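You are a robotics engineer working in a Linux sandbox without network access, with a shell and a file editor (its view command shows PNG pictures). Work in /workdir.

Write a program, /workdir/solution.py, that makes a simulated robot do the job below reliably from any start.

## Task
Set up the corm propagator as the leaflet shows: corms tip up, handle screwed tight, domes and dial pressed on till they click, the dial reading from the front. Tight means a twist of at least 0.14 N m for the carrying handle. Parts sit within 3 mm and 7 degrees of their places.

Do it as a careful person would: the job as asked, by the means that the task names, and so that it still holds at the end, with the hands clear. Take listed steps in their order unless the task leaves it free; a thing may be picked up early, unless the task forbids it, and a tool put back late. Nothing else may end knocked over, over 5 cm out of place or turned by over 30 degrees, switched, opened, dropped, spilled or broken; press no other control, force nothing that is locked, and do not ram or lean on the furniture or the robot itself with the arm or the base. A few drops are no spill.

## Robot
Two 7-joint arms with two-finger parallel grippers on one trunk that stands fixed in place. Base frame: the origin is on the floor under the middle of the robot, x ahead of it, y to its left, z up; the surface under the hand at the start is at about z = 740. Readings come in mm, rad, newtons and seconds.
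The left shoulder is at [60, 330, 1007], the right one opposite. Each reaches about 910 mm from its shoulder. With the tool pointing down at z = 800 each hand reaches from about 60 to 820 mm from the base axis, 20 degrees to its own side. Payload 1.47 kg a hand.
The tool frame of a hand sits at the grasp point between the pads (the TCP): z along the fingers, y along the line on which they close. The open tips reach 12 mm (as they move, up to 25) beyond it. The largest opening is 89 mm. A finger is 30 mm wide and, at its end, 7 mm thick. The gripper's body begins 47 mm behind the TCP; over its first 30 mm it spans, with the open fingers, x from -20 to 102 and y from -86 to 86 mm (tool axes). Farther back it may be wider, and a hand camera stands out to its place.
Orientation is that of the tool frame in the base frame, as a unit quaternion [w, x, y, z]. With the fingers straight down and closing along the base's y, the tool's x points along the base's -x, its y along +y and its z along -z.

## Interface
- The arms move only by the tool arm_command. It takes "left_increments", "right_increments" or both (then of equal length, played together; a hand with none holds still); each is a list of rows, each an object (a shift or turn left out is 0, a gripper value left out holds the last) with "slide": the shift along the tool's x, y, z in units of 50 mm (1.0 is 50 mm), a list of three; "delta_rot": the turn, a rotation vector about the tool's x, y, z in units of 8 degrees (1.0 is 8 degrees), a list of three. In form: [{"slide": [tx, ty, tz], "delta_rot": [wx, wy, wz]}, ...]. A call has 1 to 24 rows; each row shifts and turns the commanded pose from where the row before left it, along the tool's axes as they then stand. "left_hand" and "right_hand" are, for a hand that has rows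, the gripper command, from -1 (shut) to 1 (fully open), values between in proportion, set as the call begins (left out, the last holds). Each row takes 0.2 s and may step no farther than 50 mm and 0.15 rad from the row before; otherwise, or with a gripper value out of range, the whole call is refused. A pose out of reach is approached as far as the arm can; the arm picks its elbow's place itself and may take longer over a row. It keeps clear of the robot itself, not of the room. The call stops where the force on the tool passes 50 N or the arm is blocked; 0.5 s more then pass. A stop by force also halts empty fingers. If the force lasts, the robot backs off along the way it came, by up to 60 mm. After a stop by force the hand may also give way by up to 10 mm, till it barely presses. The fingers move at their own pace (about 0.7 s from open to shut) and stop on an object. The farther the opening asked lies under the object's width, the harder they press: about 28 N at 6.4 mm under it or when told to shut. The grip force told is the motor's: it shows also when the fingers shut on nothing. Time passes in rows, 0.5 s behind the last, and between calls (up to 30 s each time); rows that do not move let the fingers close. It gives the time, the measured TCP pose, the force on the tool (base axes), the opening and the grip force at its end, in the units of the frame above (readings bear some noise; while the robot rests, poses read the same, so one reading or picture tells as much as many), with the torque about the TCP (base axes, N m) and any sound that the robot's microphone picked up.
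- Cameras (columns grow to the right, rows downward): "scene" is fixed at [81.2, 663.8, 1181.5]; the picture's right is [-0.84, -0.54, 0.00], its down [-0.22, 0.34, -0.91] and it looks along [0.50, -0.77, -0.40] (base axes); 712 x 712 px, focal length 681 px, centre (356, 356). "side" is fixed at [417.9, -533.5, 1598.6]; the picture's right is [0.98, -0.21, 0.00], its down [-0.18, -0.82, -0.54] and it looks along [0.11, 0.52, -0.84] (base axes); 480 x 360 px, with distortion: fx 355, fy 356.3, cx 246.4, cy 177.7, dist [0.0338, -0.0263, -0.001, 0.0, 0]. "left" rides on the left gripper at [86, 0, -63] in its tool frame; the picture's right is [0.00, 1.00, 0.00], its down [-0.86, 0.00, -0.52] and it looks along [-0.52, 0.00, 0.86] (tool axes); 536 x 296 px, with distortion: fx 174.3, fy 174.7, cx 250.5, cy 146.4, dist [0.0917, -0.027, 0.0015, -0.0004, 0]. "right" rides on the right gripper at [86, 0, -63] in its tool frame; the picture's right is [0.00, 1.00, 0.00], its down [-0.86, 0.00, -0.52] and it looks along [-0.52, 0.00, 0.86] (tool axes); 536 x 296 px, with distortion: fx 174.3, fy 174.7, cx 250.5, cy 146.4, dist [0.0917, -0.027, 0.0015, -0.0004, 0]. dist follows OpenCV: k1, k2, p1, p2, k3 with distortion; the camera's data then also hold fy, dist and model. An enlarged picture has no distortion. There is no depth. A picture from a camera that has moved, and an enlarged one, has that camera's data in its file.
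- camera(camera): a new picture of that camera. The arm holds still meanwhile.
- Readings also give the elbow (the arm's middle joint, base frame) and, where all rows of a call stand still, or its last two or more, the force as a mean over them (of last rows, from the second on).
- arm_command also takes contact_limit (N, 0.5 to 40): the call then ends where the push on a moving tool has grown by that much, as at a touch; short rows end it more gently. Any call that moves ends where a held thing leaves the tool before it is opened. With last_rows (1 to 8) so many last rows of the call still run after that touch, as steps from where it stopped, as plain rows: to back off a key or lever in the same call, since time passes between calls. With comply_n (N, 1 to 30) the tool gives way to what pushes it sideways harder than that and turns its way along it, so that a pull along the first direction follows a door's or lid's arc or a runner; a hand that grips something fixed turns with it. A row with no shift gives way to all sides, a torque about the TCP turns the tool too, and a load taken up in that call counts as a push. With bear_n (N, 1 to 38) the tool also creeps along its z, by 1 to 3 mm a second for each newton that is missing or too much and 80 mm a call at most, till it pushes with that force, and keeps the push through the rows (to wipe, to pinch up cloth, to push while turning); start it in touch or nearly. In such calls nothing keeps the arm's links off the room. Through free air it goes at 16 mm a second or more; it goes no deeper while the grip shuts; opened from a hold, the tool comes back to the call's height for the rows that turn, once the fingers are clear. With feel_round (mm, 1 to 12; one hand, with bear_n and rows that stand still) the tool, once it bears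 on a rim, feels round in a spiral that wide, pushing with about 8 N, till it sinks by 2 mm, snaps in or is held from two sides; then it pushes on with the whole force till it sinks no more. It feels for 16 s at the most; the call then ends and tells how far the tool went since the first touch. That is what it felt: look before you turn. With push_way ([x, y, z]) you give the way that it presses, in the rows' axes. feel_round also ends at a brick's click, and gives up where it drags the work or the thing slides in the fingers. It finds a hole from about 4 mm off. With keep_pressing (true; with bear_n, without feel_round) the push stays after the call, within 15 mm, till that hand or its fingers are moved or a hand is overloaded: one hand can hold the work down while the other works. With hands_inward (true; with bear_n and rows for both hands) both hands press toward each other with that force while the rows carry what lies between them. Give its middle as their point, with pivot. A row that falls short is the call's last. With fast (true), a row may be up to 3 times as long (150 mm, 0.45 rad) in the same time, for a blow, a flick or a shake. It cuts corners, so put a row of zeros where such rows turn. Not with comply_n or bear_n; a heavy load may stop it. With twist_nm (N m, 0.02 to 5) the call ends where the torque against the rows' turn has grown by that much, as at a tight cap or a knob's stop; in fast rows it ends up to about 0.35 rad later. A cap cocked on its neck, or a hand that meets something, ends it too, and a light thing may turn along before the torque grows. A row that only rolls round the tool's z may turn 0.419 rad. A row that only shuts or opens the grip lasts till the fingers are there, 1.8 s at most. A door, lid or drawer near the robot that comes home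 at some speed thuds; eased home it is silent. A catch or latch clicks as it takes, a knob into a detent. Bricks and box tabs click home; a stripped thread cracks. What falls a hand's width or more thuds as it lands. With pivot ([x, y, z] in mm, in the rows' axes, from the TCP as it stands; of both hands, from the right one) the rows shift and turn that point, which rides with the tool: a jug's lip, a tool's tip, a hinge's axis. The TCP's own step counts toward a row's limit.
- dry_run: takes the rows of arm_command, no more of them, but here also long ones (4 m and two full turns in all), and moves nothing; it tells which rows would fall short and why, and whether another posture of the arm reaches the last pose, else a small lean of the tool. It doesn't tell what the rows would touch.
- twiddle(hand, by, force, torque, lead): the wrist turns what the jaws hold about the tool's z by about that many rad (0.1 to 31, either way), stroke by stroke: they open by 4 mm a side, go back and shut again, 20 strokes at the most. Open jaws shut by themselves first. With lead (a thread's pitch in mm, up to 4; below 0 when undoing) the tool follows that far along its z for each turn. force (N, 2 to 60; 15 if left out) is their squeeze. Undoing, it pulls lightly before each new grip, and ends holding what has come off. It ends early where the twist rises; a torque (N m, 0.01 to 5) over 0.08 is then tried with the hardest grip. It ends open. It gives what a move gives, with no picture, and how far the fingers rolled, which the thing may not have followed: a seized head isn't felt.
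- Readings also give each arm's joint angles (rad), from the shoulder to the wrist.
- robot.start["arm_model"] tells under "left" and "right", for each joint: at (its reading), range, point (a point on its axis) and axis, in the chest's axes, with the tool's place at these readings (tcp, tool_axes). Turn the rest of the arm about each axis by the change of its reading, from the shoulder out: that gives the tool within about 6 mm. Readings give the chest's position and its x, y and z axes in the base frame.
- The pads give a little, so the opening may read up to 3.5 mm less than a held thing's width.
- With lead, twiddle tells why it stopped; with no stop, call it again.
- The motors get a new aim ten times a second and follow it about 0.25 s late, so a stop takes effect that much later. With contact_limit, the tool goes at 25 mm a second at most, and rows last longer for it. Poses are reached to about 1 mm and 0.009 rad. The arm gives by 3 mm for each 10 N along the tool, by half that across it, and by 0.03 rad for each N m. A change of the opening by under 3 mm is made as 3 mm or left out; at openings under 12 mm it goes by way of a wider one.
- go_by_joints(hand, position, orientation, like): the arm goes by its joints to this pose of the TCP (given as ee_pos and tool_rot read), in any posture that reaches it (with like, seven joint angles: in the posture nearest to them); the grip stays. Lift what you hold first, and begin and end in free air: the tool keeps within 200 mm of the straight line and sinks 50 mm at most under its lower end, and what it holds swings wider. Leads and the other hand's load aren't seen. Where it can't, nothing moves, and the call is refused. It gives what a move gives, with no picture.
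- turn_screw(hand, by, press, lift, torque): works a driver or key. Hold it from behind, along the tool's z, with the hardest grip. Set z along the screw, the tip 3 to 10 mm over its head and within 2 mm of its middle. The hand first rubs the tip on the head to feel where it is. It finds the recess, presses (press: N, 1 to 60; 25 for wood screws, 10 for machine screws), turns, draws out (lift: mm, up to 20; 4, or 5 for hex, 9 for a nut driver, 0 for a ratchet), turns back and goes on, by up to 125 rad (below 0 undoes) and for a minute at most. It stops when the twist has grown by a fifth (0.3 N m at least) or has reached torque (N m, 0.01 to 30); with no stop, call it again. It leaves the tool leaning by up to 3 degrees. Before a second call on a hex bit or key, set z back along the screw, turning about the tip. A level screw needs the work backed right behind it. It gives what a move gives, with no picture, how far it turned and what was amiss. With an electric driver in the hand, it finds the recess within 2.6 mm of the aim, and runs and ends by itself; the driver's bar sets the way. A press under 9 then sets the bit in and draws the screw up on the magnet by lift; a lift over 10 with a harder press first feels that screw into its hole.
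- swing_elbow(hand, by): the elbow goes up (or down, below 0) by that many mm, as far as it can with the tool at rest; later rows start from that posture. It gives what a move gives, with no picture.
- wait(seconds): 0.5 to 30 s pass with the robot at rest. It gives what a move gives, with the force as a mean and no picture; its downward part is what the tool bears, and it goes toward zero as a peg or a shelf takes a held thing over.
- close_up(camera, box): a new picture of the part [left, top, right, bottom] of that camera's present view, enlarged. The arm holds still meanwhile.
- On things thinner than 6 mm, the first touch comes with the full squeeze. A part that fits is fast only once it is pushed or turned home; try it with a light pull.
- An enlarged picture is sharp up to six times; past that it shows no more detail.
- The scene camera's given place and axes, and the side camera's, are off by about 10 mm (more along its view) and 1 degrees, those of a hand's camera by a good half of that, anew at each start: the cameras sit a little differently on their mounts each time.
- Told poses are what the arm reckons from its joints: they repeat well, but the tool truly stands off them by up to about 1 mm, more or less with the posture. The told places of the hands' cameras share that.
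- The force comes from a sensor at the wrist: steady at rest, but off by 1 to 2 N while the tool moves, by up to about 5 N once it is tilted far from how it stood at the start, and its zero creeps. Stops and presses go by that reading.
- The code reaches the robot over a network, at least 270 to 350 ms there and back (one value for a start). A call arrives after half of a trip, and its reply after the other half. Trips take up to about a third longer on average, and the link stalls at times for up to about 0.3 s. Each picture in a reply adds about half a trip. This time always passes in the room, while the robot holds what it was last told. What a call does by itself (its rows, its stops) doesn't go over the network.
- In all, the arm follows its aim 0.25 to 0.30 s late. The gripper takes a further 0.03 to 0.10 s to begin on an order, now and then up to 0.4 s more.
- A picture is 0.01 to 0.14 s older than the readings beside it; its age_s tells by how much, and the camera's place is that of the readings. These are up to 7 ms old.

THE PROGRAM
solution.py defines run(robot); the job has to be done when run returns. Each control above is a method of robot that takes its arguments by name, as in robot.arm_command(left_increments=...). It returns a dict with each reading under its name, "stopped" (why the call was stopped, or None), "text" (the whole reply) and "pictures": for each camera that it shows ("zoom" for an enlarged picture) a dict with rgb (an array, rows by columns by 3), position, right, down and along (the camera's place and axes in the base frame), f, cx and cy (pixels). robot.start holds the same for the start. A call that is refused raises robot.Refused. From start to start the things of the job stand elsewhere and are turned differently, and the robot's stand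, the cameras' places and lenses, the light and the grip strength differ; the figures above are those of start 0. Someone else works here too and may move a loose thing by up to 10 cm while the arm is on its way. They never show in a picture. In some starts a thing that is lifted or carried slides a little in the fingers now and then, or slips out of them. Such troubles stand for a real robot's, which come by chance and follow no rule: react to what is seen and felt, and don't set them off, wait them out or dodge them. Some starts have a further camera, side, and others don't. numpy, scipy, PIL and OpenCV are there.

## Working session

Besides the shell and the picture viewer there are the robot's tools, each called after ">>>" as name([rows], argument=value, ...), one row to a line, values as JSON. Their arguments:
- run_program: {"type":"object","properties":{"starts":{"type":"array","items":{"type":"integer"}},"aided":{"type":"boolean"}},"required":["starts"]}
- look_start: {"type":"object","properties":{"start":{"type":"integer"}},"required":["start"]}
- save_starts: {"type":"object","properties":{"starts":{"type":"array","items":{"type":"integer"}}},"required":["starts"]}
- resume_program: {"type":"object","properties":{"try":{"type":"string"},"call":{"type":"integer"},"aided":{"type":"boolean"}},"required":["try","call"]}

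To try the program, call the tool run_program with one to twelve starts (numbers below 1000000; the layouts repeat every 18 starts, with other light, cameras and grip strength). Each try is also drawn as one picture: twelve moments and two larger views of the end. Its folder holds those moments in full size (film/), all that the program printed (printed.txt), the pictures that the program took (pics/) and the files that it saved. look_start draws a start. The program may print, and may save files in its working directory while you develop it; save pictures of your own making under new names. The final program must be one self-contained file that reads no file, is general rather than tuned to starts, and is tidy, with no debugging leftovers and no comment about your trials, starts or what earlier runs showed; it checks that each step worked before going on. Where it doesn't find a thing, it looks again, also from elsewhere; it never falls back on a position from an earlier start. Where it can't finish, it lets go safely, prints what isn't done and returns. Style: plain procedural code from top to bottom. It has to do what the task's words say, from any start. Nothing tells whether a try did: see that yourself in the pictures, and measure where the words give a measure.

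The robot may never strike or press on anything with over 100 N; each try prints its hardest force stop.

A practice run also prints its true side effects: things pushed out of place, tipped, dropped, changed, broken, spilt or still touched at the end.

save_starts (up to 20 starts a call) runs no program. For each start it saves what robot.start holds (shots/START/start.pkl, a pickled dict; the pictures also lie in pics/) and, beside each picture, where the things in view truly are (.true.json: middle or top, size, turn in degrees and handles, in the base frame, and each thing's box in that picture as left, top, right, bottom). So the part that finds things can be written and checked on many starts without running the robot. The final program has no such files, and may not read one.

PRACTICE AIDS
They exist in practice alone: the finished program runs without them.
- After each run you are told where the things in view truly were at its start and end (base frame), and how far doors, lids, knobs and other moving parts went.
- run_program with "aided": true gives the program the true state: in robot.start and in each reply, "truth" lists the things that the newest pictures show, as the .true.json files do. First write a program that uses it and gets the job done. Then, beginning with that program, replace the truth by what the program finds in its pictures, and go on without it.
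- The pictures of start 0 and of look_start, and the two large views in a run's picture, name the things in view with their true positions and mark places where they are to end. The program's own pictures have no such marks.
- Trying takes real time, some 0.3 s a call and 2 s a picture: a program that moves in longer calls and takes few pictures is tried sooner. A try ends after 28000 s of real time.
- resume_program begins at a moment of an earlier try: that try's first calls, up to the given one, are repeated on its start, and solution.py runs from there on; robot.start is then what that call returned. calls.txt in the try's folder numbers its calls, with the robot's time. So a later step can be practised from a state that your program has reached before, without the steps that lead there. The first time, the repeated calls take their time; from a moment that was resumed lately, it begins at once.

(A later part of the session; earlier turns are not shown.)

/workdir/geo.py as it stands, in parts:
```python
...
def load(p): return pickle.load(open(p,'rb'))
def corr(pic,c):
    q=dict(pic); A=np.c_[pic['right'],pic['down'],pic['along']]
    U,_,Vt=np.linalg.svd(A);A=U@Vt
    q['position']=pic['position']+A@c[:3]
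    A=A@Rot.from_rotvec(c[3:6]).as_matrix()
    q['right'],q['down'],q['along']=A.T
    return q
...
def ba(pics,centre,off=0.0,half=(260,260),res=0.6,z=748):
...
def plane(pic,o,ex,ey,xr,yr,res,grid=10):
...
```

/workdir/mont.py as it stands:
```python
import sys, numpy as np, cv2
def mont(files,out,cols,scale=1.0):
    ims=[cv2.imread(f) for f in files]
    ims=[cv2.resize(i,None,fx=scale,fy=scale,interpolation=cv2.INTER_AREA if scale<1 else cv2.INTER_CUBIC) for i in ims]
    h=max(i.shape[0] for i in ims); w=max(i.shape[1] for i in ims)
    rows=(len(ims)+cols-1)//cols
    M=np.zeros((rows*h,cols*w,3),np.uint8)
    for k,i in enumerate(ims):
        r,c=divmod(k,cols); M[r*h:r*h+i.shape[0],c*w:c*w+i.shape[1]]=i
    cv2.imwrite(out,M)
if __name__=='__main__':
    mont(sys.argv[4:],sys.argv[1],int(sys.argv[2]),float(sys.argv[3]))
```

View /workdir/v/a.png

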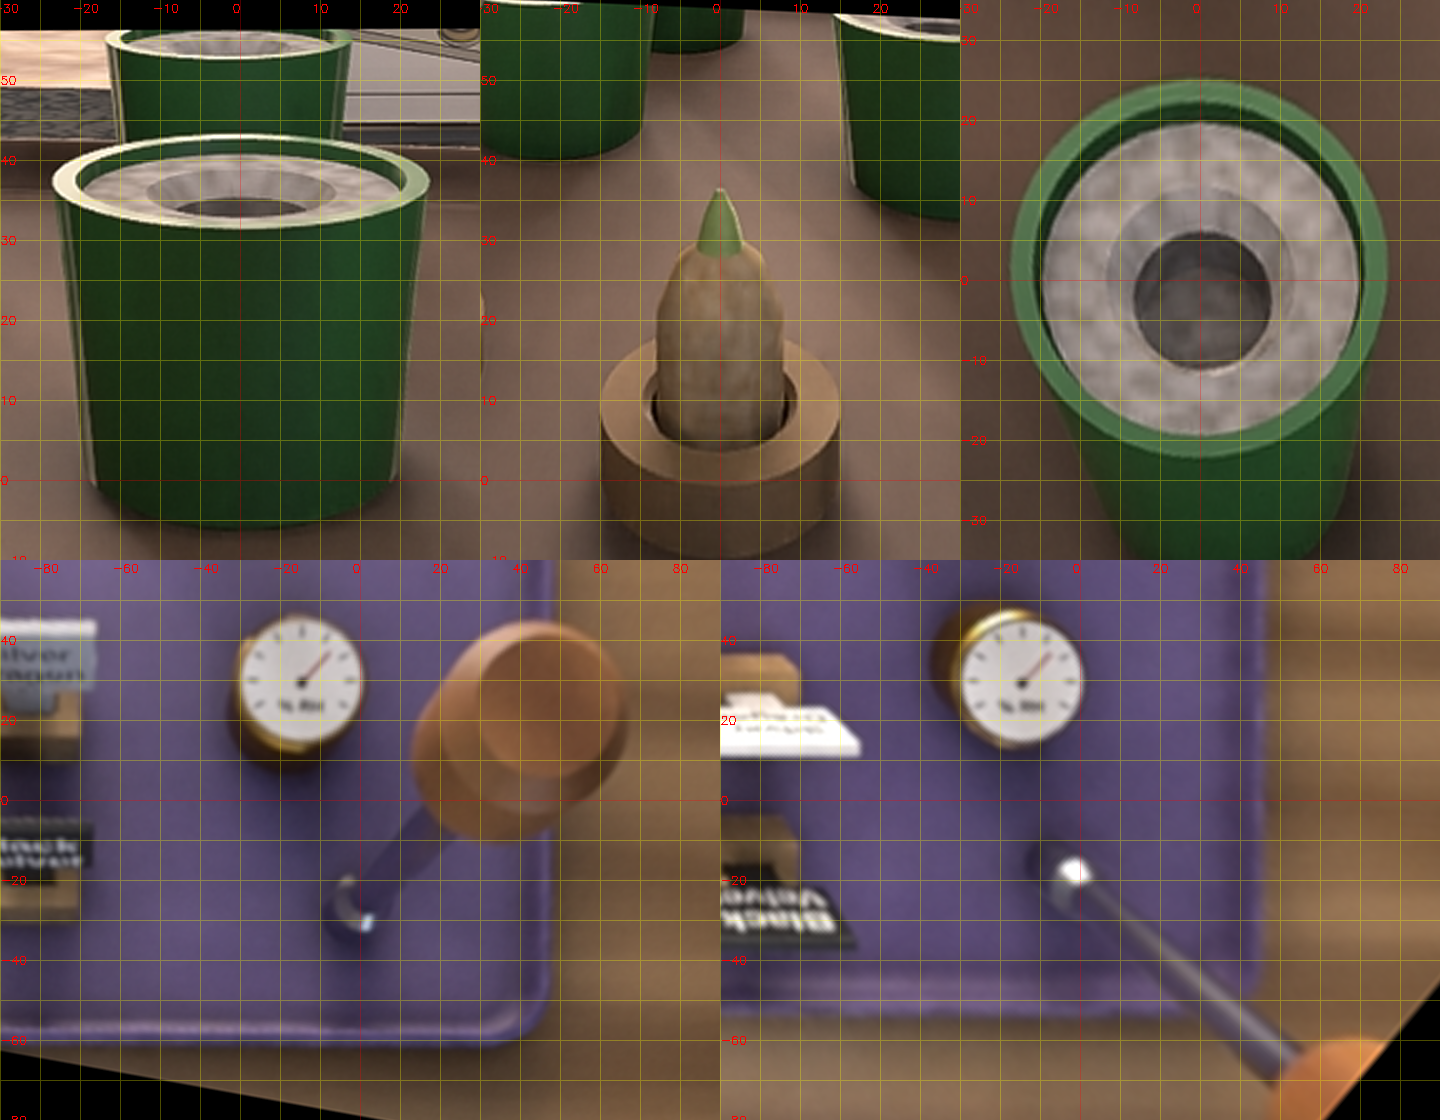

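```bash
cd /workdir; cat > lib1.py <<'E'
import numpy as np, cv2, pickle, time
from scipy.spatial.transform import Rotation as Rot
S={'left':{},'right':{}}
def orient(yaw,tilt):
    return Rot.from_euler('ZY',[yaw,-tilt],degrees=True).as_matrix()@np.diag([-1.,1,-1])
def note(r):
    for h in ('left','right'):
        if h+'_ee_pos' in r:
            w,x,y,z=r[h+'_tool_rot']
            S[h].update(p=np.array(r[h+'_ee_pos'],float),R=Rot.from_quat([x,y,z,w]).as_matrix(),gap=r[h+'_finger_gap'],f=np.array(r[h+'_ft_force']),q=r[h+'_joint angles'],t=r[h+'_torque'])
    S['r']=r
    return r
def sync(h):
    a=S[h];a['cp'],a['cR']=a['p'].copy(),a['R'].copy()
    yaw=np.degrees(np.arctan2(-a['R'][0,1],a['R'][1,1]))
    side=1 if h=='left' else -1
    guess=np.degrees(np.arctan2(a['p'][1]-330*side,a['p'][0]-60))+side*(np.degrees(a['q'][6])+180)
    a['yaw']=guess+(yaw-guess+180)%360-180
    z=Rot.from_euler('z',-yaw,degrees=True).apply(a['R'][:,2]);a['tilt']=np.degrees(np.arctan2(z[0],-z[2]))
def init(robot):
    S['robot']=robot;note(robot.start)
    for h in ('left','right'):
        sync(h);pic=robot.start['pictures'][h];S[h]['lens']=pic
        S[h]['mount']=(S[h]['R'].T@(pic['position']-S[h]['p']),S[h]['R'].T@np.c_[pic['right'],pic['down'],pic['along']])
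def st(h,tag=''):
    r=S['r'];a=S[h]
    extra=[l for l in r['text'].split('\n') if not any(k in l for k in ('_ee_pos','_tool_rot','_ft_force','_torque','_finger_gap','_gripper_force','_joint a','_elbow','chest','time_s','mean force','allow a turn'))]
    print(tag,r['time_s'],a['p'].tolist(),'e',(a['p']-a['cp']).round(1).tolist(),'yaw %.1f'%np.degrees(np.arctan2(-a['R'][0,1],a['R'][1,1])),'F',a['f'].tolist(),'T',a['t'],'gap',a['gap'],r[h+'_gripper_force'],'j3,7',a['q'][2],a['q'][6],r['stopped'],extra)
def go(h,p=None,yaw=None,tilt=None,gap=None,step=45,still=0,**kw):
    a=S[h];p0,R0=a['cp'],a['cR']
    p=p0 if p is None else np.array(p,float);yaw=a['yaw'] if yaw is None else yaw;tilt=a['tilt'] if tilt is None else tilt
    n=int(max(1,np.ceil(np.linalg.norm(p-p0)/step),np.ceil(np.hypot(yaw-a['yaw'],tilt-a['tilt'])/8)))
    rows=[];pp,RR=p0,R0
    for i in range(1,n+1):
        s=i/n;pn=p0+s*(p-p0);Rn=orient(a['yaw']+s*(yaw-a['yaw']),a['tilt']+s*(tilt-a['tilt']))
        rows.append({'slide':(RR.T@(pn-pp)/50).tolist(),'delta_rot':(np.degrees(Rot.from_matrix(RR.T@Rn).as_rotvec())/8).tolist()});pp,RR=pn,Rn
    rows+=[{}]*still
    if gap is not None: kw[h+'_hand']=float(np.clip(gap/44.4-1,-1,1))
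    for i in range(0,len(rows),24):
        r=note(S['robot'].arm_command(**{h+'_increments':rows[i:i+24]},**kw))
        if r['stopped'] or 'out of reach' in r['text'] or 'bear_n' in kw:
            sync(h);return r
    a.update(cp=pp,cR=RR,yaw=yaw,tilt=tilt)
    return r
def save(name,pic):
    cv2.imwrite(name+'.png',pic['rgb'][...,::-1]); pickle.dump(pic,open(name+'.pkl','wb'))
def proj(pic,P):
    d=np.atleast_2d(P)-pic['position']
    z=d@pic['along'];x=d@pic['right']/z;y=d@pic['down']/z
    if 'dist' in pic:
        k1,k2,p1,p2,k3=pic['dist'];r2=x*x+y*y;g=1+k1*r2+k2*r2*r2+k3*r2**3
        x,y=x*g+2*p1*x*y+p2*(r2+2*x*x),y*g+p1*(r2+2*y*y)+2*p2*x*y
    return np.c_[pic['cx']+pic['f']*x,pic['cy']+pic.get('fy',pic['f'])*y]
def shot(h,name,P,k):
    if h in S:
        a=S[h];pic=dict(a['lens']);pic['position']=a['p']+a['R']@a['mount'][0];pic['right'],pic['down'],pic['along']=(a['R']@a['mount'][1]).T
    else: pic=S['robot'].start['pictures'][h]
    u,v=proj(pic,np.array(P,float))[0];H,W=pic['rgb'].shape[:2];w,hh=W/k/2,H/k/2
    u=min(max(u,w),W-w);v=min(max(v,hh),H-hh)
    z=S['robot'].close_up(camera=h,box=[float(u-w),float(v-hh),float(u+w),float(v+hh)])['pictures']['zoom']
    if h in S: z.update(tool=(a['p'],a['R']),gap=a['gap'],hand=h)
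    save(name,z);return z
def tcp(h,v): return S[h]['p']+S[h]['R']@np.array(v,float)
E
cat lib1.py > solution.py; cat >> solution.py <<'E'
def run(robot):
    init(robot)
    sc=None
    go('left',[450,300,1000],10)
    for h,s in (('right',-1),('left',1)):
        go(h,[450,200*s,1000],0,0)
        n=0
        for p,yaw,tilt in [([600,0,880],0,0),([560,0,900],70,0),([540,-10,900],140,0),([540,-20,920],220,0),([520,-20,820],0,30)]:
            if n==4: go(h,[480,0,900],0,0)
            go(h,p,yaw*s,tilt,gap=89); st(h,n)
            shot(h,f'{h[0]}A{n}',[578,-25,756],1.6)
            if n==4:
                shot(h,f'{h[0]}S0',[571,-13,762],6); shot(h,f'{h[0]}S1',[503,-99,762],6)
            n+=1
        go(h,[480,-10,850],0,0,still=1)
        shot(h,f'{h[0]}F0',tcp(h,[0,0,0]),2.6)
        shot(h,f'{h[0]}F1',tcp(h,[0,46,2]),6)
        shot(h,f'{h[0]}F2',tcp(h,[0,-46,2]),6)
        go(h,gap=30,still=5);shot(h,f'{h[0]}F3',tcp(h,[0,0,15]),5)
        go(h,[450,300*s,1000],0,0,gap=89)
        if h=='right':
            go(h,[380,-360,1000],-20,0)
            go(h,[400,-378,900],-20,40); st(h)
            shot(h,'H0',[458,-378,840],2.5)
            shot(h,'H1',[458,-378,770],3)
            go(h,[520,-400,1000],-90,0);go(h,[590,-330,1000],-270,0)
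            go(h,[590,-450,900],-270,30);go(h,[590,-450,810],-270,40); st(h)
            shot(h,'H2',[577,-355,770],4)
            shot(h,'H3',[510,-365,755],6)
            shot(h,'H4',[458,-378,810],1.5)
            go(h,[590,-450,1000],-270,0);go(h,[400,-260,1000],-20,0)
            go(h,[400,-240,820],-5,40); st(h)
            shot(h,'H5',[460,-235,770],3)
            go(h,[400,-330,1000],-20,0)
E
```

```text
(no output)
```

>>> run_program(starts=[0], aided=true)

```text
start 0: the program ran to its end; ended at 110 s after 62 calls; force stops 0; side effects: none; picture: runs/006_start0/film.png
truly, at the start (base frame, mm): propagator base middle [578.0, -25.0, 756.0], turned 28.0 degrees; green cup middle [578.0, 317.0, 762.0], turned -90.0 degrees; dark corm middle [487.0, 350.0, 761.0], turned -90.0 degrees; black corm label middle [460.0, -235.0, 769.0], turned -90.0 degrees; green cup middle [578.0, 227.0, 762.0], turned -90.0 degrees; pale corm middle [486.0, 298.0, 761.0], turned -90.0 degrees; white corm label middle [503.0, -235.0, 769.0], turned -90.0 degrees; green cup middle [661.0, 316.0, 762.0], turned -90.0 degrees; dark corm middle [486.0, 194.0, 761.0], turned -90.0 degrees; black corm label middle [460.0, -300.0, 769.0], turned -90.0 degrees; green cup middle [684.0, 238.0, 762.0], turned -108.0 degrees; pale corm middle [486.0, 246.0, 761.0], turned -90.0 degrees; white corm label middle [503.0, -300.0, 769.0], turned -90.0 degrees; clear dome middle [577.0, -265.0, 770.0], turned -90.0 degrees; clear dome middle [577.0, -355.0, 770.0], turned -90.0 degrees; clear dome middle [675.0, -248.0, 770.0], turned -169.0 degrees
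truly, at the end (base frame, mm): propagator base middle [578.0, -25.0, 756.0], turned 28.0 degrees; green cup middle [578.0, 317.0, 762.0], turned -90.0 degrees; dark corm middle [487.0, 350.0, 761.0], turned -90.0 degrees; black corm label middle [460.0, -235.0, 769.0], turned -90.0 degrees; green cup middle [578.0, 227.0, 762.0], turned -90.0 degrees; pale corm middle [486.0, 298.0, 761.0], turned -90.0 degrees; white corm label middle [503.0, -235.0, 769.0], turned -90.0 degrees; green cup middle [661.0, 316.0, 762.0], turned -90.0 degrees; dark corm middle [486.0, 194.0, 761.0], turned -90.0 degrees; black corm label middle [460.0, -300.0, 769.0], turned -90.0 degrees; green cup middle [684.0, 238.0, 762.0], turned -108.0 degrees; pale corm middle [486.0, 246.0, 761.0], turned -90.0 degrees; white corm label middle [503.0, -300.0, 769.0], turned -90.0 degrees; clear dome middle [577.0, -265.0, 770.0], turned -90.0 degrees; clear dome middle [577.0, -355.0, 770.0], turned -90.0 degrees; clear dome middle [675.0, -248.0, 770.0], turned -169.0 degrees
0 6.4 [600.3, -1.0, 881.6] e [0.3, -1.0, 1.6] yaw -0.1 F [0.2, 0.1, -0.1] T [-0.02, 0.04, 0.0] gap 88.8 0.1 j3,7 -0.482 -2.779 None []
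1 9.8 [560.5, -1.1, 901.4] e [0.5, -1.1, 1.4] yaw -69.9 F [0.1, -0.3, -0.2] T [0.04, 0.02, 0.0] gap 88.8 0.1 j3,7 -0.738 -1.606 None []
2 13.9 [540.0, -9.7, 900.2] e [0.0, 0.3, 0.2] yaw -140.0 F [-0.1, 0.1, -0.1] T [-0.01, -0.02, 0.0] gap 88.8 0.1 j3,7 -0.981 -0.468 None []
3 17.4 [539.9, -20.3, 920.4] e [-0.1, -0.3, 0.4] yaw 139.8 F [0.0, 0.1, -0.1] T [-0.02, 0.0, 0.0] gap 88.8 0.0 j3,7 -1.234 0.817 None []
4 27.3 [520.1, -20.2, 820.2] e [0.1, -0.2, 0.2] yaw 0.1 F [0.6, -0.3, 0.2] T [0.05, 0.07, 0.03] gap 88.8 0.1 j3,7 -0.826 -2.293 None []
 41.6 [399.5, -377.2, 900.8] e [-0.5, 0.8, 0.8] yaw -20.0 F [-0.4, 0.3, -0.2] T [-0.02, -0.07, 0.0] gap 88.8 0.1 j3,7 -0.461 -1.812 None []
 55.4 [588.3, -449.6, 811.5] e [-1.7, 0.4, 1.5] yaw 89.9 F [1.5, -0.6, -1.6] T [0.22, 0.13, 0.15] gap 88.8 0.0 j3,7 -0.456 0.644 None []
 70.5 [399.9, -239.2, 821.2] e [-0.1, 0.8, 1.2] yaw -5.4 F [0.5, 0.1, -0.4] T [0.01, 0.02, 0.02] gap 88.8 0.1 j3,7 -0.342 -0.792 None []
0 78.1 [600.0, 0.5, 880.8] e [0.0, 0.5, 0.8] yaw 0.2 F [-0.2, 0.1, 0.3] T [-0.02, -0.01, -0.01] gap 88.8 0.0 j3,7 -0.213 -2.67 None []
1 82.2 [559.6, -0.2, 900.2] e [-0.4, -0.2, 0.2] yaw 69.8 F [0.1, 0.1, 0.5] T [-0.01, 0.03, 0.01] gap 88.8 0.1 j3,7 -0.422 -1.484 None []
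2 85.4 [539.4, -10.1, 899.4] e [-0.6, -0.1, -0.6] yaw 140.1 F [0.2, 0.1, 0.6] T [0.0, 0.06, 0.0] gap 88.8 0.1 j3,7 -0.634 -0.297 None []
3 88.9 [540.1, -20.8, 920.5] e [0.1, -0.8, 0.5] yaw -139.9 F [-0.4, -0.3, 0.5] T [0.05, -0.04, 0.0] gap 88.8 0.0 j3,7 -0.901 1.016 None []
4 98.5 [519.3, -20.3, 820.4] e [-0.7, -0.3, 0.4] yaw -0.1 F [-0.4, -0.8, 0.7] T [0.11, 0.02, 0.07] gap 88.8 0.0 j3,7 -0.616 -1.979 None []
```

```bash
cd /workdir; R=runs/006_start0; cat $R/printed.txt | cut -c1-250; python3 mont.py v/b.png 3 1 $R/{H0,H1,H2,H3,H4,H5,lS0,lS1,lF0,lF1,lF2,lF3,rF0,rF1,rF3}.png;python3 -c "
import cv2; cv2.imwrite('v/b.png',cv2.imread('v/b.png')[::-1,::-1])"
```

```text
0 6.4 [600.3, -1.0, 881.6] e [0.3, -1.0, 1.6] yaw -0.1 F [0.2, 0.1, -0.1] T [-0.02, 0.04, 0.0] gap 88.8 0.1 j3,7 -0.482 -2.779 None []
1 9.8 [560.5, -1.1, 901.4] e [0.5, -1.1, 1.4] yaw -69.9 F [0.1, -0.3, -0.2] T [0.04, 0.02, 0.0] gap 88.8 0.1 j3,7 -0.738 -1.606 None []
2 13.9 [540.0, -9.7, 900.2] e [0.0, 0.3, 0.2] yaw -140.0 F [-0.1, 0.1, -0.1] T [-0.01, -0.02, 0.0] gap 88.8 0.1 j3,7 -0.981 -0.468 None []
3 17.4 [539.9, -20.3, 920.4] e [-0.1, -0.3, 0.4] yaw 139.8 F [0.0, 0.1, -0.1] T [-0.02, 0.0, 0.0] gap 88.8 0.0 j3,7 -1.234 0.817 None []
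4 27.3 [520.1, -20.2, 820.2] e [0.1, -0.2, 0.2] yaw 0.1 F [0.6, -0.3, 0.2] T [0.05, 0.07, 0.03] gap 88.8 0.1 j3,7 -0.826 -2.293 None []
 41.6 [399.5, -377.2, 900.8] e [-0.5, 0.8, 0.8] yaw -20.0 F [-0.4, 0.3, -0.2] T [-0.02, -0.07, 0.0] gap 88.8 0.1 j3,7 -0.461 -1.812 None []
 55.4 [588.3, -449.6, 811.5] e [-1.7, 0.4, 1.5] yaw 89.9 F [1.5, -0.6, -1.6] T [0.22, 0.13, 0.15] gap 88.8 0.0 j3,7 -0.456 0.644 None []
 70.5 [399.9, -239.2, 821.2] e [-0.1, 0.8, 1.2] yaw -5.4 F [0.5, 0.1, -0.4] T [0.01, 0.02, 0.02] gap 88.8 0.1 j3,7 -0.342 -0.792 None []
0 78.1 [600.0, 0.5, 880.8] e [0.0, 0.5, 0.8] yaw 0.2 F [-0.2, 0.1, 0.3] T [-0.02, -0.01, -0.01] gap 88.8 0.0 j3,7 -0.213 -2.67 None []
1 82.2 [559.6, -0.2, 900.2] e [-0.4, -0.2, 0.2] yaw 69.8 F [0.1, 0.1, 0.5] T [-0.01, 0.03, 0.01] gap 88.8 0.1 j3,7 -0.422 -1.484 None []
2 85.4 [539.4, -10.1, 899.4] e [-0.6, -0.1, -0.6] yaw 140.1 F [0.2, 0.1, 0.6] T [0.0, 0.06, 0.0] gap 88.8 0.1 j3,7 -0.634 -0.297 None []
3 88.9 [540.1, -20.8, 920.5] e [0.1, -0.8, 0.5] yaw -139.9 F [-0.4, -0.3, 0.5] T [0.05, -0.04, 0.0] gap 88.8 0.0 j3,7 -0.901 1.016 None []
4 98.5 [519.3, -20.3, 820.4] e [-0.7, -0.3, 0.4] yaw -0.1 F [-0.4, -0.8, 0.7] T [0.11, 0.02, 0.07] gap 88.8 0.0 j3,7 -0.616 -1.979 None []
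```

View /workdir/v/b.png

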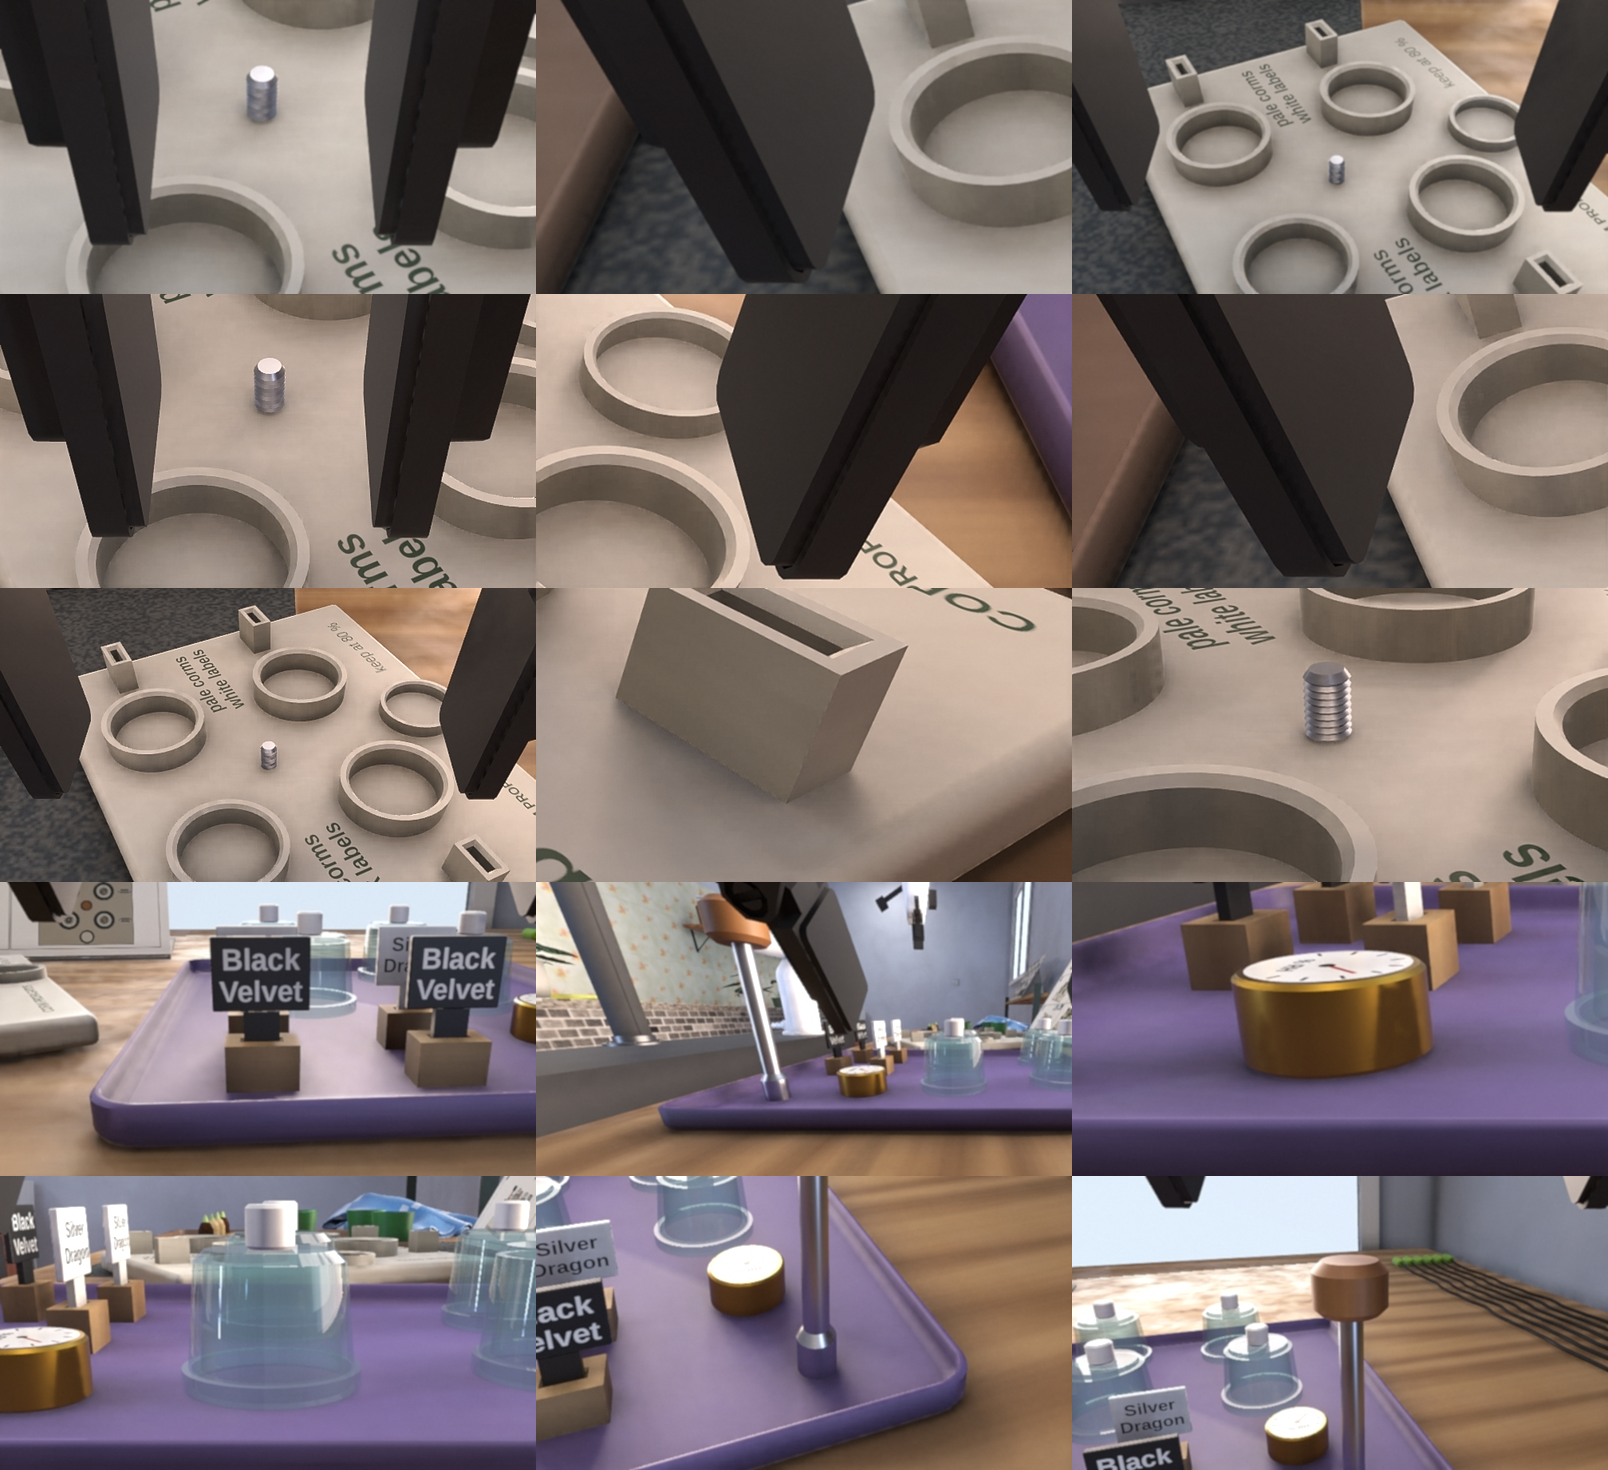

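```bash
cd /workdir; python3 - <<'E'
from geo import *
R='runs/006_start0/'
for h in 'lr':
    pics=[load(R+f'{h}A{i}.pkl') for i in range(5)]
    c,P=ba(pics,[578,-25]);np.save(f'c0{h.upper()}.npy',c)
    hh,e=np.histogram(P[:,2],np.arange(738,760,1));print(dict(zip(e.tolist(),hh.tolist())))
cL=np.load('c0L.npy');cR=np.load('c0R.npy')
def side(p,c,o,xr,yr,res,g=5):
    p=corr(p,c);d=np.array(o)-p['position'];d[2]=0;d/=np.linalg.norm(d)
    return plane(p,o,np.array([d[1],-d[0],0]),np.array([0,0,1.]),xr,yr,res,g)
a=side(load(R+'H2.pkl'),cR,[577,-355,744],(-30,30),(-10,60),0.125)
b=side(load(R+'H3.pkl'),cR,[510,-365,744],(-30,30),(-10,60),0.125)
c=side(load(R+'H5.pkl'),cR,[460,-235,744],(-30,30),(-10,60),0.125)
d=side(load(R+'H0.pkl'),cR,[458,-378,744],(-30,30),(70,140),0.125)
e=side(load(R+'H1.pkl'),cR,[458,-378,744],(-30,30),(-10,60),0.125)
f=side(load(R+'lS0.pkl'),cL,[571.4,-12.6,740],(-30,30),(-10,60),0.125)
cv2.imwrite('v/a.png',np.vstack([np.hstack([a,b,c]),np.hstack([d,e,f])]))
ims=[]
for h,c in (('l',cL),('r',cR)):
    p=corr(load(R+h+'F0.pkl'),c);t,M=p['tool'];p['rgb']=(255*(p['rgb']/255.)**0.5).astype(np.uint8)
    ims.append(plane(p,t+16*M[:,0],-M[:,1],-M[:,2],(-70,70),(-35,20),0.1,5))
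cv2.imwrite('v/b.png',np.vstack(ims))
E
```

```text
4248 median res 0.09749368278091725 [-1.94 -3.2  -4.45] [ 0.56   0.745 -0.271]
{738: 4, 739: 166, 740: 2168, 741: 1128, 742: 86, 743: 4, 744: 0, 745: 0, 746: 0, 747: 3, 748: 2, 749: 3, 750: 3, 751: 5, 752: 0, 753: 3, 754: 2, 755: 15, 756: 219, 757: 384, 758: 14}
1235 median res 0.14155635757780258 [ 0.23 -5.15 -1.85] [ 0.32   0.278 -0.427]
{738: 12, 739: 264, 740: 285, 741: 9, 742: 3, 743: 0, 744: 4, 745: 0, 746: 0, 747: 1, 748: 4, 749: 3, 750: 2, 751: 1, 752: 2, 753: 8, 754: 41, 755: 356, 756: 201, 757: 3, 758: 2}
```

View /workdir/v/a.png

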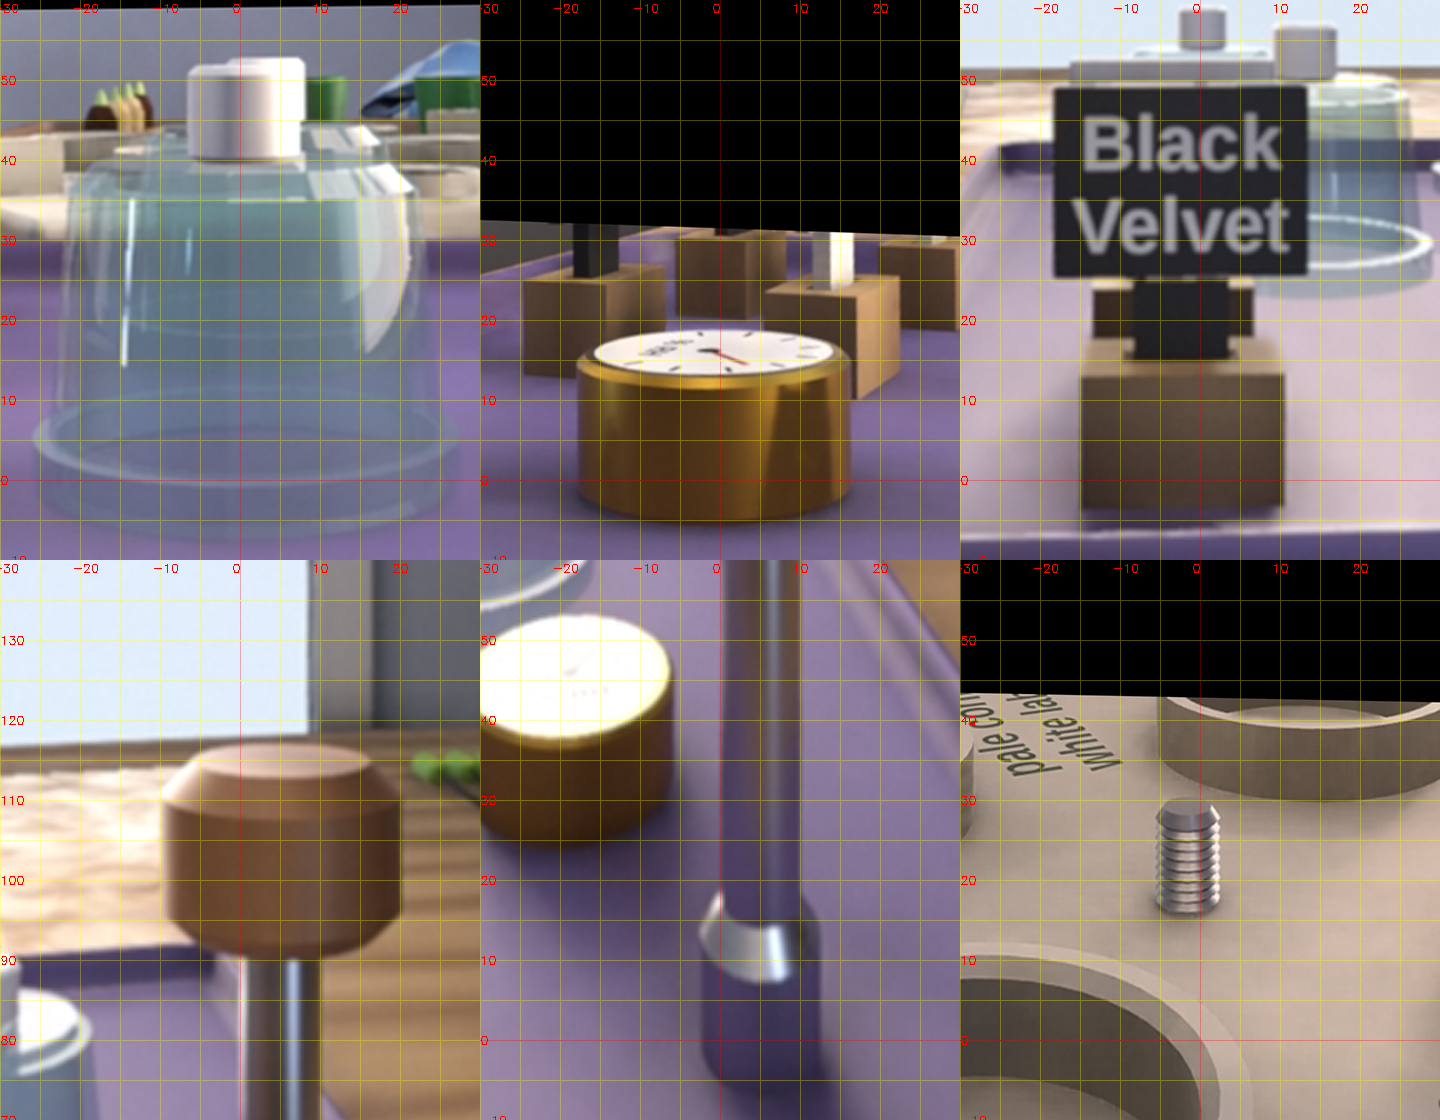

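View /workdir/v/b.png

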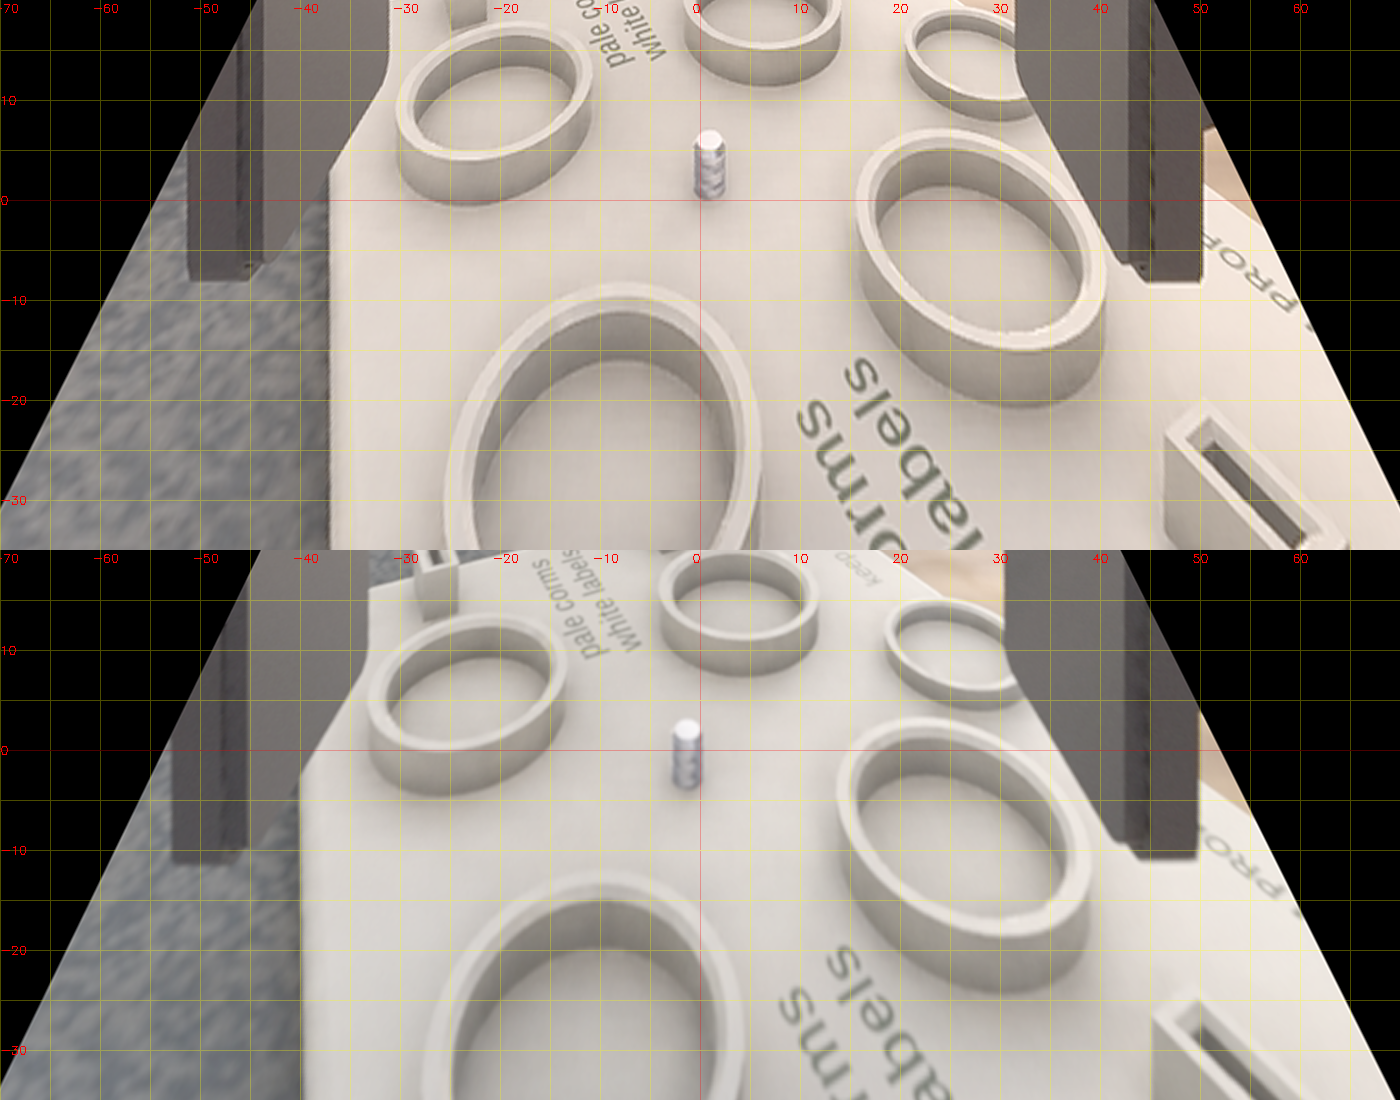

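```bash
cd /workdir; cat > vis0.py <<'E'
import numpy as np, cv2, pickle
from scipy.spatial.transform import Rotation as Rot
UP=np.array([0,0,1.])
def turn(deg): return Rot.from_euler('z',deg,degrees=True).as_matrix()
def mkview(pic):
    A=np.c_[pic['right'],pic['down'],pic['along']];U,_,Vt=np.linalg.svd(A)
    v=dict(p=np.array(pic['position'],float),R=U@Vt,f=pic['f'],fy=pic.get('fy',pic['f']),cx=pic['cx'],cy=pic['cy'],dist=pic.get('dist',np.zeros(5)),rgb=pic['rgb'])
    for k in ('tool','gap','hand'):
        if k in pic: v[k]=pic[k]
    return v
def load(p): return mkview(pickle.load(open(p,'rb')))
def project(v,P):
    c=(np.asarray(P,float)-v['p'])@v['R'];z=np.maximum(c[...,2],1.0);x,y=c[...,0]/z,c[...,1]/z
    if np.any(v['dist']):
        k1,k2,p1,p2,k3=v['dist'];r2=np.minimum(x*x+y*y,3.2);g=1+r2*(k1+r2*(k2+r2*k3))
        x,y=x*g+2*p1*x*y+p2*(r2+2*x*x),y*g+p1*(r2+2*y*y)+2*p2*x*y
    return np.stack([v['cx']+v['f']*x,v['cy']+v['fy']*y],-1)
def circle(x,y,z,r,bright=0,n=48):
    a=np.arange(n)*2*np.pi/n;o=np.c_[np.cos(a),np.sin(a),0*a]
    return np.c_[[x,y,z]+r*o,np.cross(UP,o),o*bright]
def line(a,b,bright=(0,0,0),step=3.):
    a,b=np.array(a,float),np.array(b,float);L=np.linalg.norm(b-a);n=max(2,int(L/step));s=(np.arange(n)[:,None]+.5)/n
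    return np.c_[a+s*(b-a),np.tile((b-a)/L,(n,1)),np.tile(bright,(n,1))]
def rect(x,y,z,hx,hy,bright=0,cut=1.,step=3.):
    E=[]
    for s in (-1,1):
        E+=[line([x-hx+cut,y+s*hy,z],[x+hx-cut,y+s*hy,z],[0,s*bright,0],step),line([x+s*hx,y-hy+cut,z],[x+s*hx,y+hy-cut,z],[s*bright,0,0],step)]
    return np.vstack(E)
def search(v,E,reach):
    P,T,N=E[:,:3],E[:,3:6],E[:,6:9]
    uv=project(v,P);t=project(v,P+.2*T)-uv;t/=np.linalg.norm(t,axis=1)[:,None]+1e-9
    n=np.c_[t[:,1],-t[:,0]];side=((project(v,P+.2*N)-uv)*n).sum(1);n[side<0]*=-1
    scale=v['f']/np.linalg.norm(P-v['p'],axis=1);px=np.maximum(reach*scale,2.0)
    blur=max(0.7,np.median(px)/10);img=cv2.GaussianBlur(v['rgb'].astype(np.float32),(0,0),blur)
    s=np.linspace(-1,1,31)*px[:,None];prof=0
    for k in (-1.5,0,1.5):
        q=(uv[:,None]+s[...,None]*n[:,None]+k*t[:,None]).astype(np.float32)
        prof=prof+cv2.remap(img,q[...,0],q[...,1],cv2.INTER_CUBIC)/3
    g=(prof[:,2:]-prof[:,:-2])/(s[:,2:3]-s[:,0:1])[...,None]*np.hypot(blur,1)*2.5
    m=np.where(N.any(1)[:,None],g.mean(2),np.sqrt((g*g).mean(2)))
    peak=(m[:,1:-1]>=m[:,2:])&(m[:,1:-1]>=m[:,:-2])
    sc=np.where(peak,np.sqrt(np.maximum(m[:,1:-1],0)),0)*np.exp(-np.linspace(-1,1,31)[2:-2]**2)
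    i=sc.argmax(1)+1;k=np.arange(len(i));a,b,c=m[k,i-1],m[k,i],m[k,i+1]
    d=s[k,i+1]+np.clip(.5*(a-c)/(a-2*b+c-1e-9),-1,1)*(s[:,1]-s[:,0])
    H,W=img.shape[:2];e=uv+d[:,None]*n
    inside=(np.minimum(uv,e).min(1)>3)&(np.maximum(uv,e)[:,0]<W-4)&(np.maximum(uv,e)[:,1]<H-4)
    w=np.clip((b-3)/10,0,1)*(sc.max(1)>0)*inside
    return e,n,w,scale,inside
def draw(v,P,e=None,k=2,col=(0,0,255),im=None):
    if im is None: im=cv2.resize(np.ascontiguousarray(v['rgb'][...,::-1]),None,fx=k,fy=k,interpolation=cv2.INTER_CUBIC)
    for pts,c in ((e,(0,255,0)),(project(v,P),col)):
        if pts is None: continue
        for u in pts:
            if np.abs(u).max()<5000: cv2.circle(im,(int(((u[0]+.5)*k-.5)*16),int(((u[1]+.5)*k-.5)*16)),20,c,-1,cv2.LINE_AA,4)
    return im
E
cat > fitbase.py <<'E'
from vis0 import *
from scipy.optimize import least_squares
import geo
names='rx ry0 ry1 ro ri rz dy do di dz sx sz hx hy ix iy iz stz str sty'.split()
m0=np.array([47,-30,58,26,22,28,-78,20.5,18,24,103,32,11,5,7,2,30,29,3,14.])
def model(m):
    rx,ry0,ry1,ro,ri,rz,dy,do,di,dz,sx,sz,hx,hy,ix,iy,iz,stz,str_,sty=m;E=[]
    for x in (-1,1):
        for y in (ry0,ry1):
            E+=[circle(x*rx,y,rz,ro,-1),circle(x*rx,y,rz-1.2,ri,1),rect(x*sx,y,sz,hx,hy,-1,step=50)[:0],
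                *[line(np.array([x*sx,y,z])+a,np.array([x*sx,y,z])+b,br,step=np.linalg.norm(np.subtract(a,b))/6.5) for z,p,q,g in ((sz,hx,hy,-1),(iz,ix,iy,1)) for s in (-1,1) for a,b,br in (([-p*.8,s*q,0],[p*.8,s*q,0],[0,s*g,0]),([s*p,-q*.6,0],[s*p,q*.6,0],[s*g,0,0]))]]
    E+=[circle(0,dy,dz,do,-1),circle(0,dy,dz-.7,di,1),circle(0,sty,stz,str_,0,16)]
    return np.vstack(E)
R='runs/006_start0/'
V=[mkview(geo.corr(geo.load(R+f'{h}A{i}.pkl'),np.load(f'c0{h.upper()}.npy'))) for h in 'lr' for i in range(5)]
def pose(x): return np.array([578,-25,740.])+x[:3],turn(28)@Rot.from_rotvec(x[3:]/100).as_matrix()
def world(E,p,R): return np.c_[E[:,:3]@R.T+p,E[:,3:6]@R.T,E[:,6:9]@R.T]
x=np.r_[m0,np.zeros(6*len(V))];nm=len(m0)
for reach in (4,3,2,1.5,1,1,1):
    ob=[search(v,world(model(x[:nm]),*pose(x[nm+6*i:nm+6*i+6])),reach) for i,v in enumerate(V)]
    def f(x):
        P=model(x[:nm])[:,:3];r=[]
        for i,v in enumerate(V):
            p,Rm=pose(x[nm+6*i:nm+6*i+6]);e,n,w,sc,_=ob[i]
            r.append(((project(v,P@Rm.T+p)-e)*n).sum(1)/sc*w)
        return np.r_[np.concatenate(r),x[nm:]*0.03,(x[:nm]-m0)*.01,(x[5]-28)*5,(x[2]+x[1]-28)*5]
    x=least_squares(f,x,loss='cauchy',f_scale=reach*.2,max_nfev=6).x
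print(dict(zip(names,x[:nm].round(2).tolist())));print(x[nm:].reshape(-1,6).round(2))
ims=[draw(V[i],world(model(x[:nm]),*pose(x[nm+6*i:nm+6*i+6]))[:,:3],None,3)[::-1,::-1] for i in (0,4)]
cv2.imwrite('v/a.png',np.vstack(ims))
E
python3 fitbase.py
```

```text
{'rx': 37.14, 'ry0': 12.21, 'ry1': 81.6, 'ro': 21.09, 'ri': 17.57, 'rz': 59.94, 'dy': -27.44, 'do': 16.98, 'di': 14.41, 'dz': 55.75, 'sx': 82.61, 'sz': 64.13, 'hx': 8.46, 'hy': 4.64, 'ix': 5.36, 'iy': 1.55, 'iz': 62.89, 'stz': 60.64, 'str': 2.27, 'sty': 46.84}
[[ 5.090e+00 -2.581e+01 -7.100e-01  1.000e-02 -2.600e-01 -6.000e-01]
 [ 8.810e+00 -4.054e+01  2.530e+00 -2.000e-02 -3.800e-01 -6.400e-01]
 [ 2.273e+01 -3.738e+01  2.460e+00 -4.000e-02 -2.200e-01 -6.100e-01]
 [ 2.268e+01 -1.832e+01  5.910e+00  1.300e-01 -2.600e-01 -5.900e-01]
 [-1.264e+01 -2.959e+01 -2.081e+01 -9.000e-02 -1.000e-01 -7.000e-01]
 [ 4.300e+00 -2.364e+01 -1.680e+00  1.200e-01 -7.000e-02 -3.000e-02]
 [ 8.270e+00 -8.410e+00  9.700e-01 -1.500e-01 -4.000e-02 -2.400e-01]
 [ 2.253e+01 -1.493e+01  7.100e-01  0.000e+00 -4.800e-01 -2.000e-01]
 [ 2.231e+01 -3.707e+01  3.930e+00  4.500e-01 -4.300e-01 -2.000e-02]
 [-1.259e+01 -2.715e+01 -2.221e+01 -2.100e-01 -2.100e-01 -3.800e-01]]
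```

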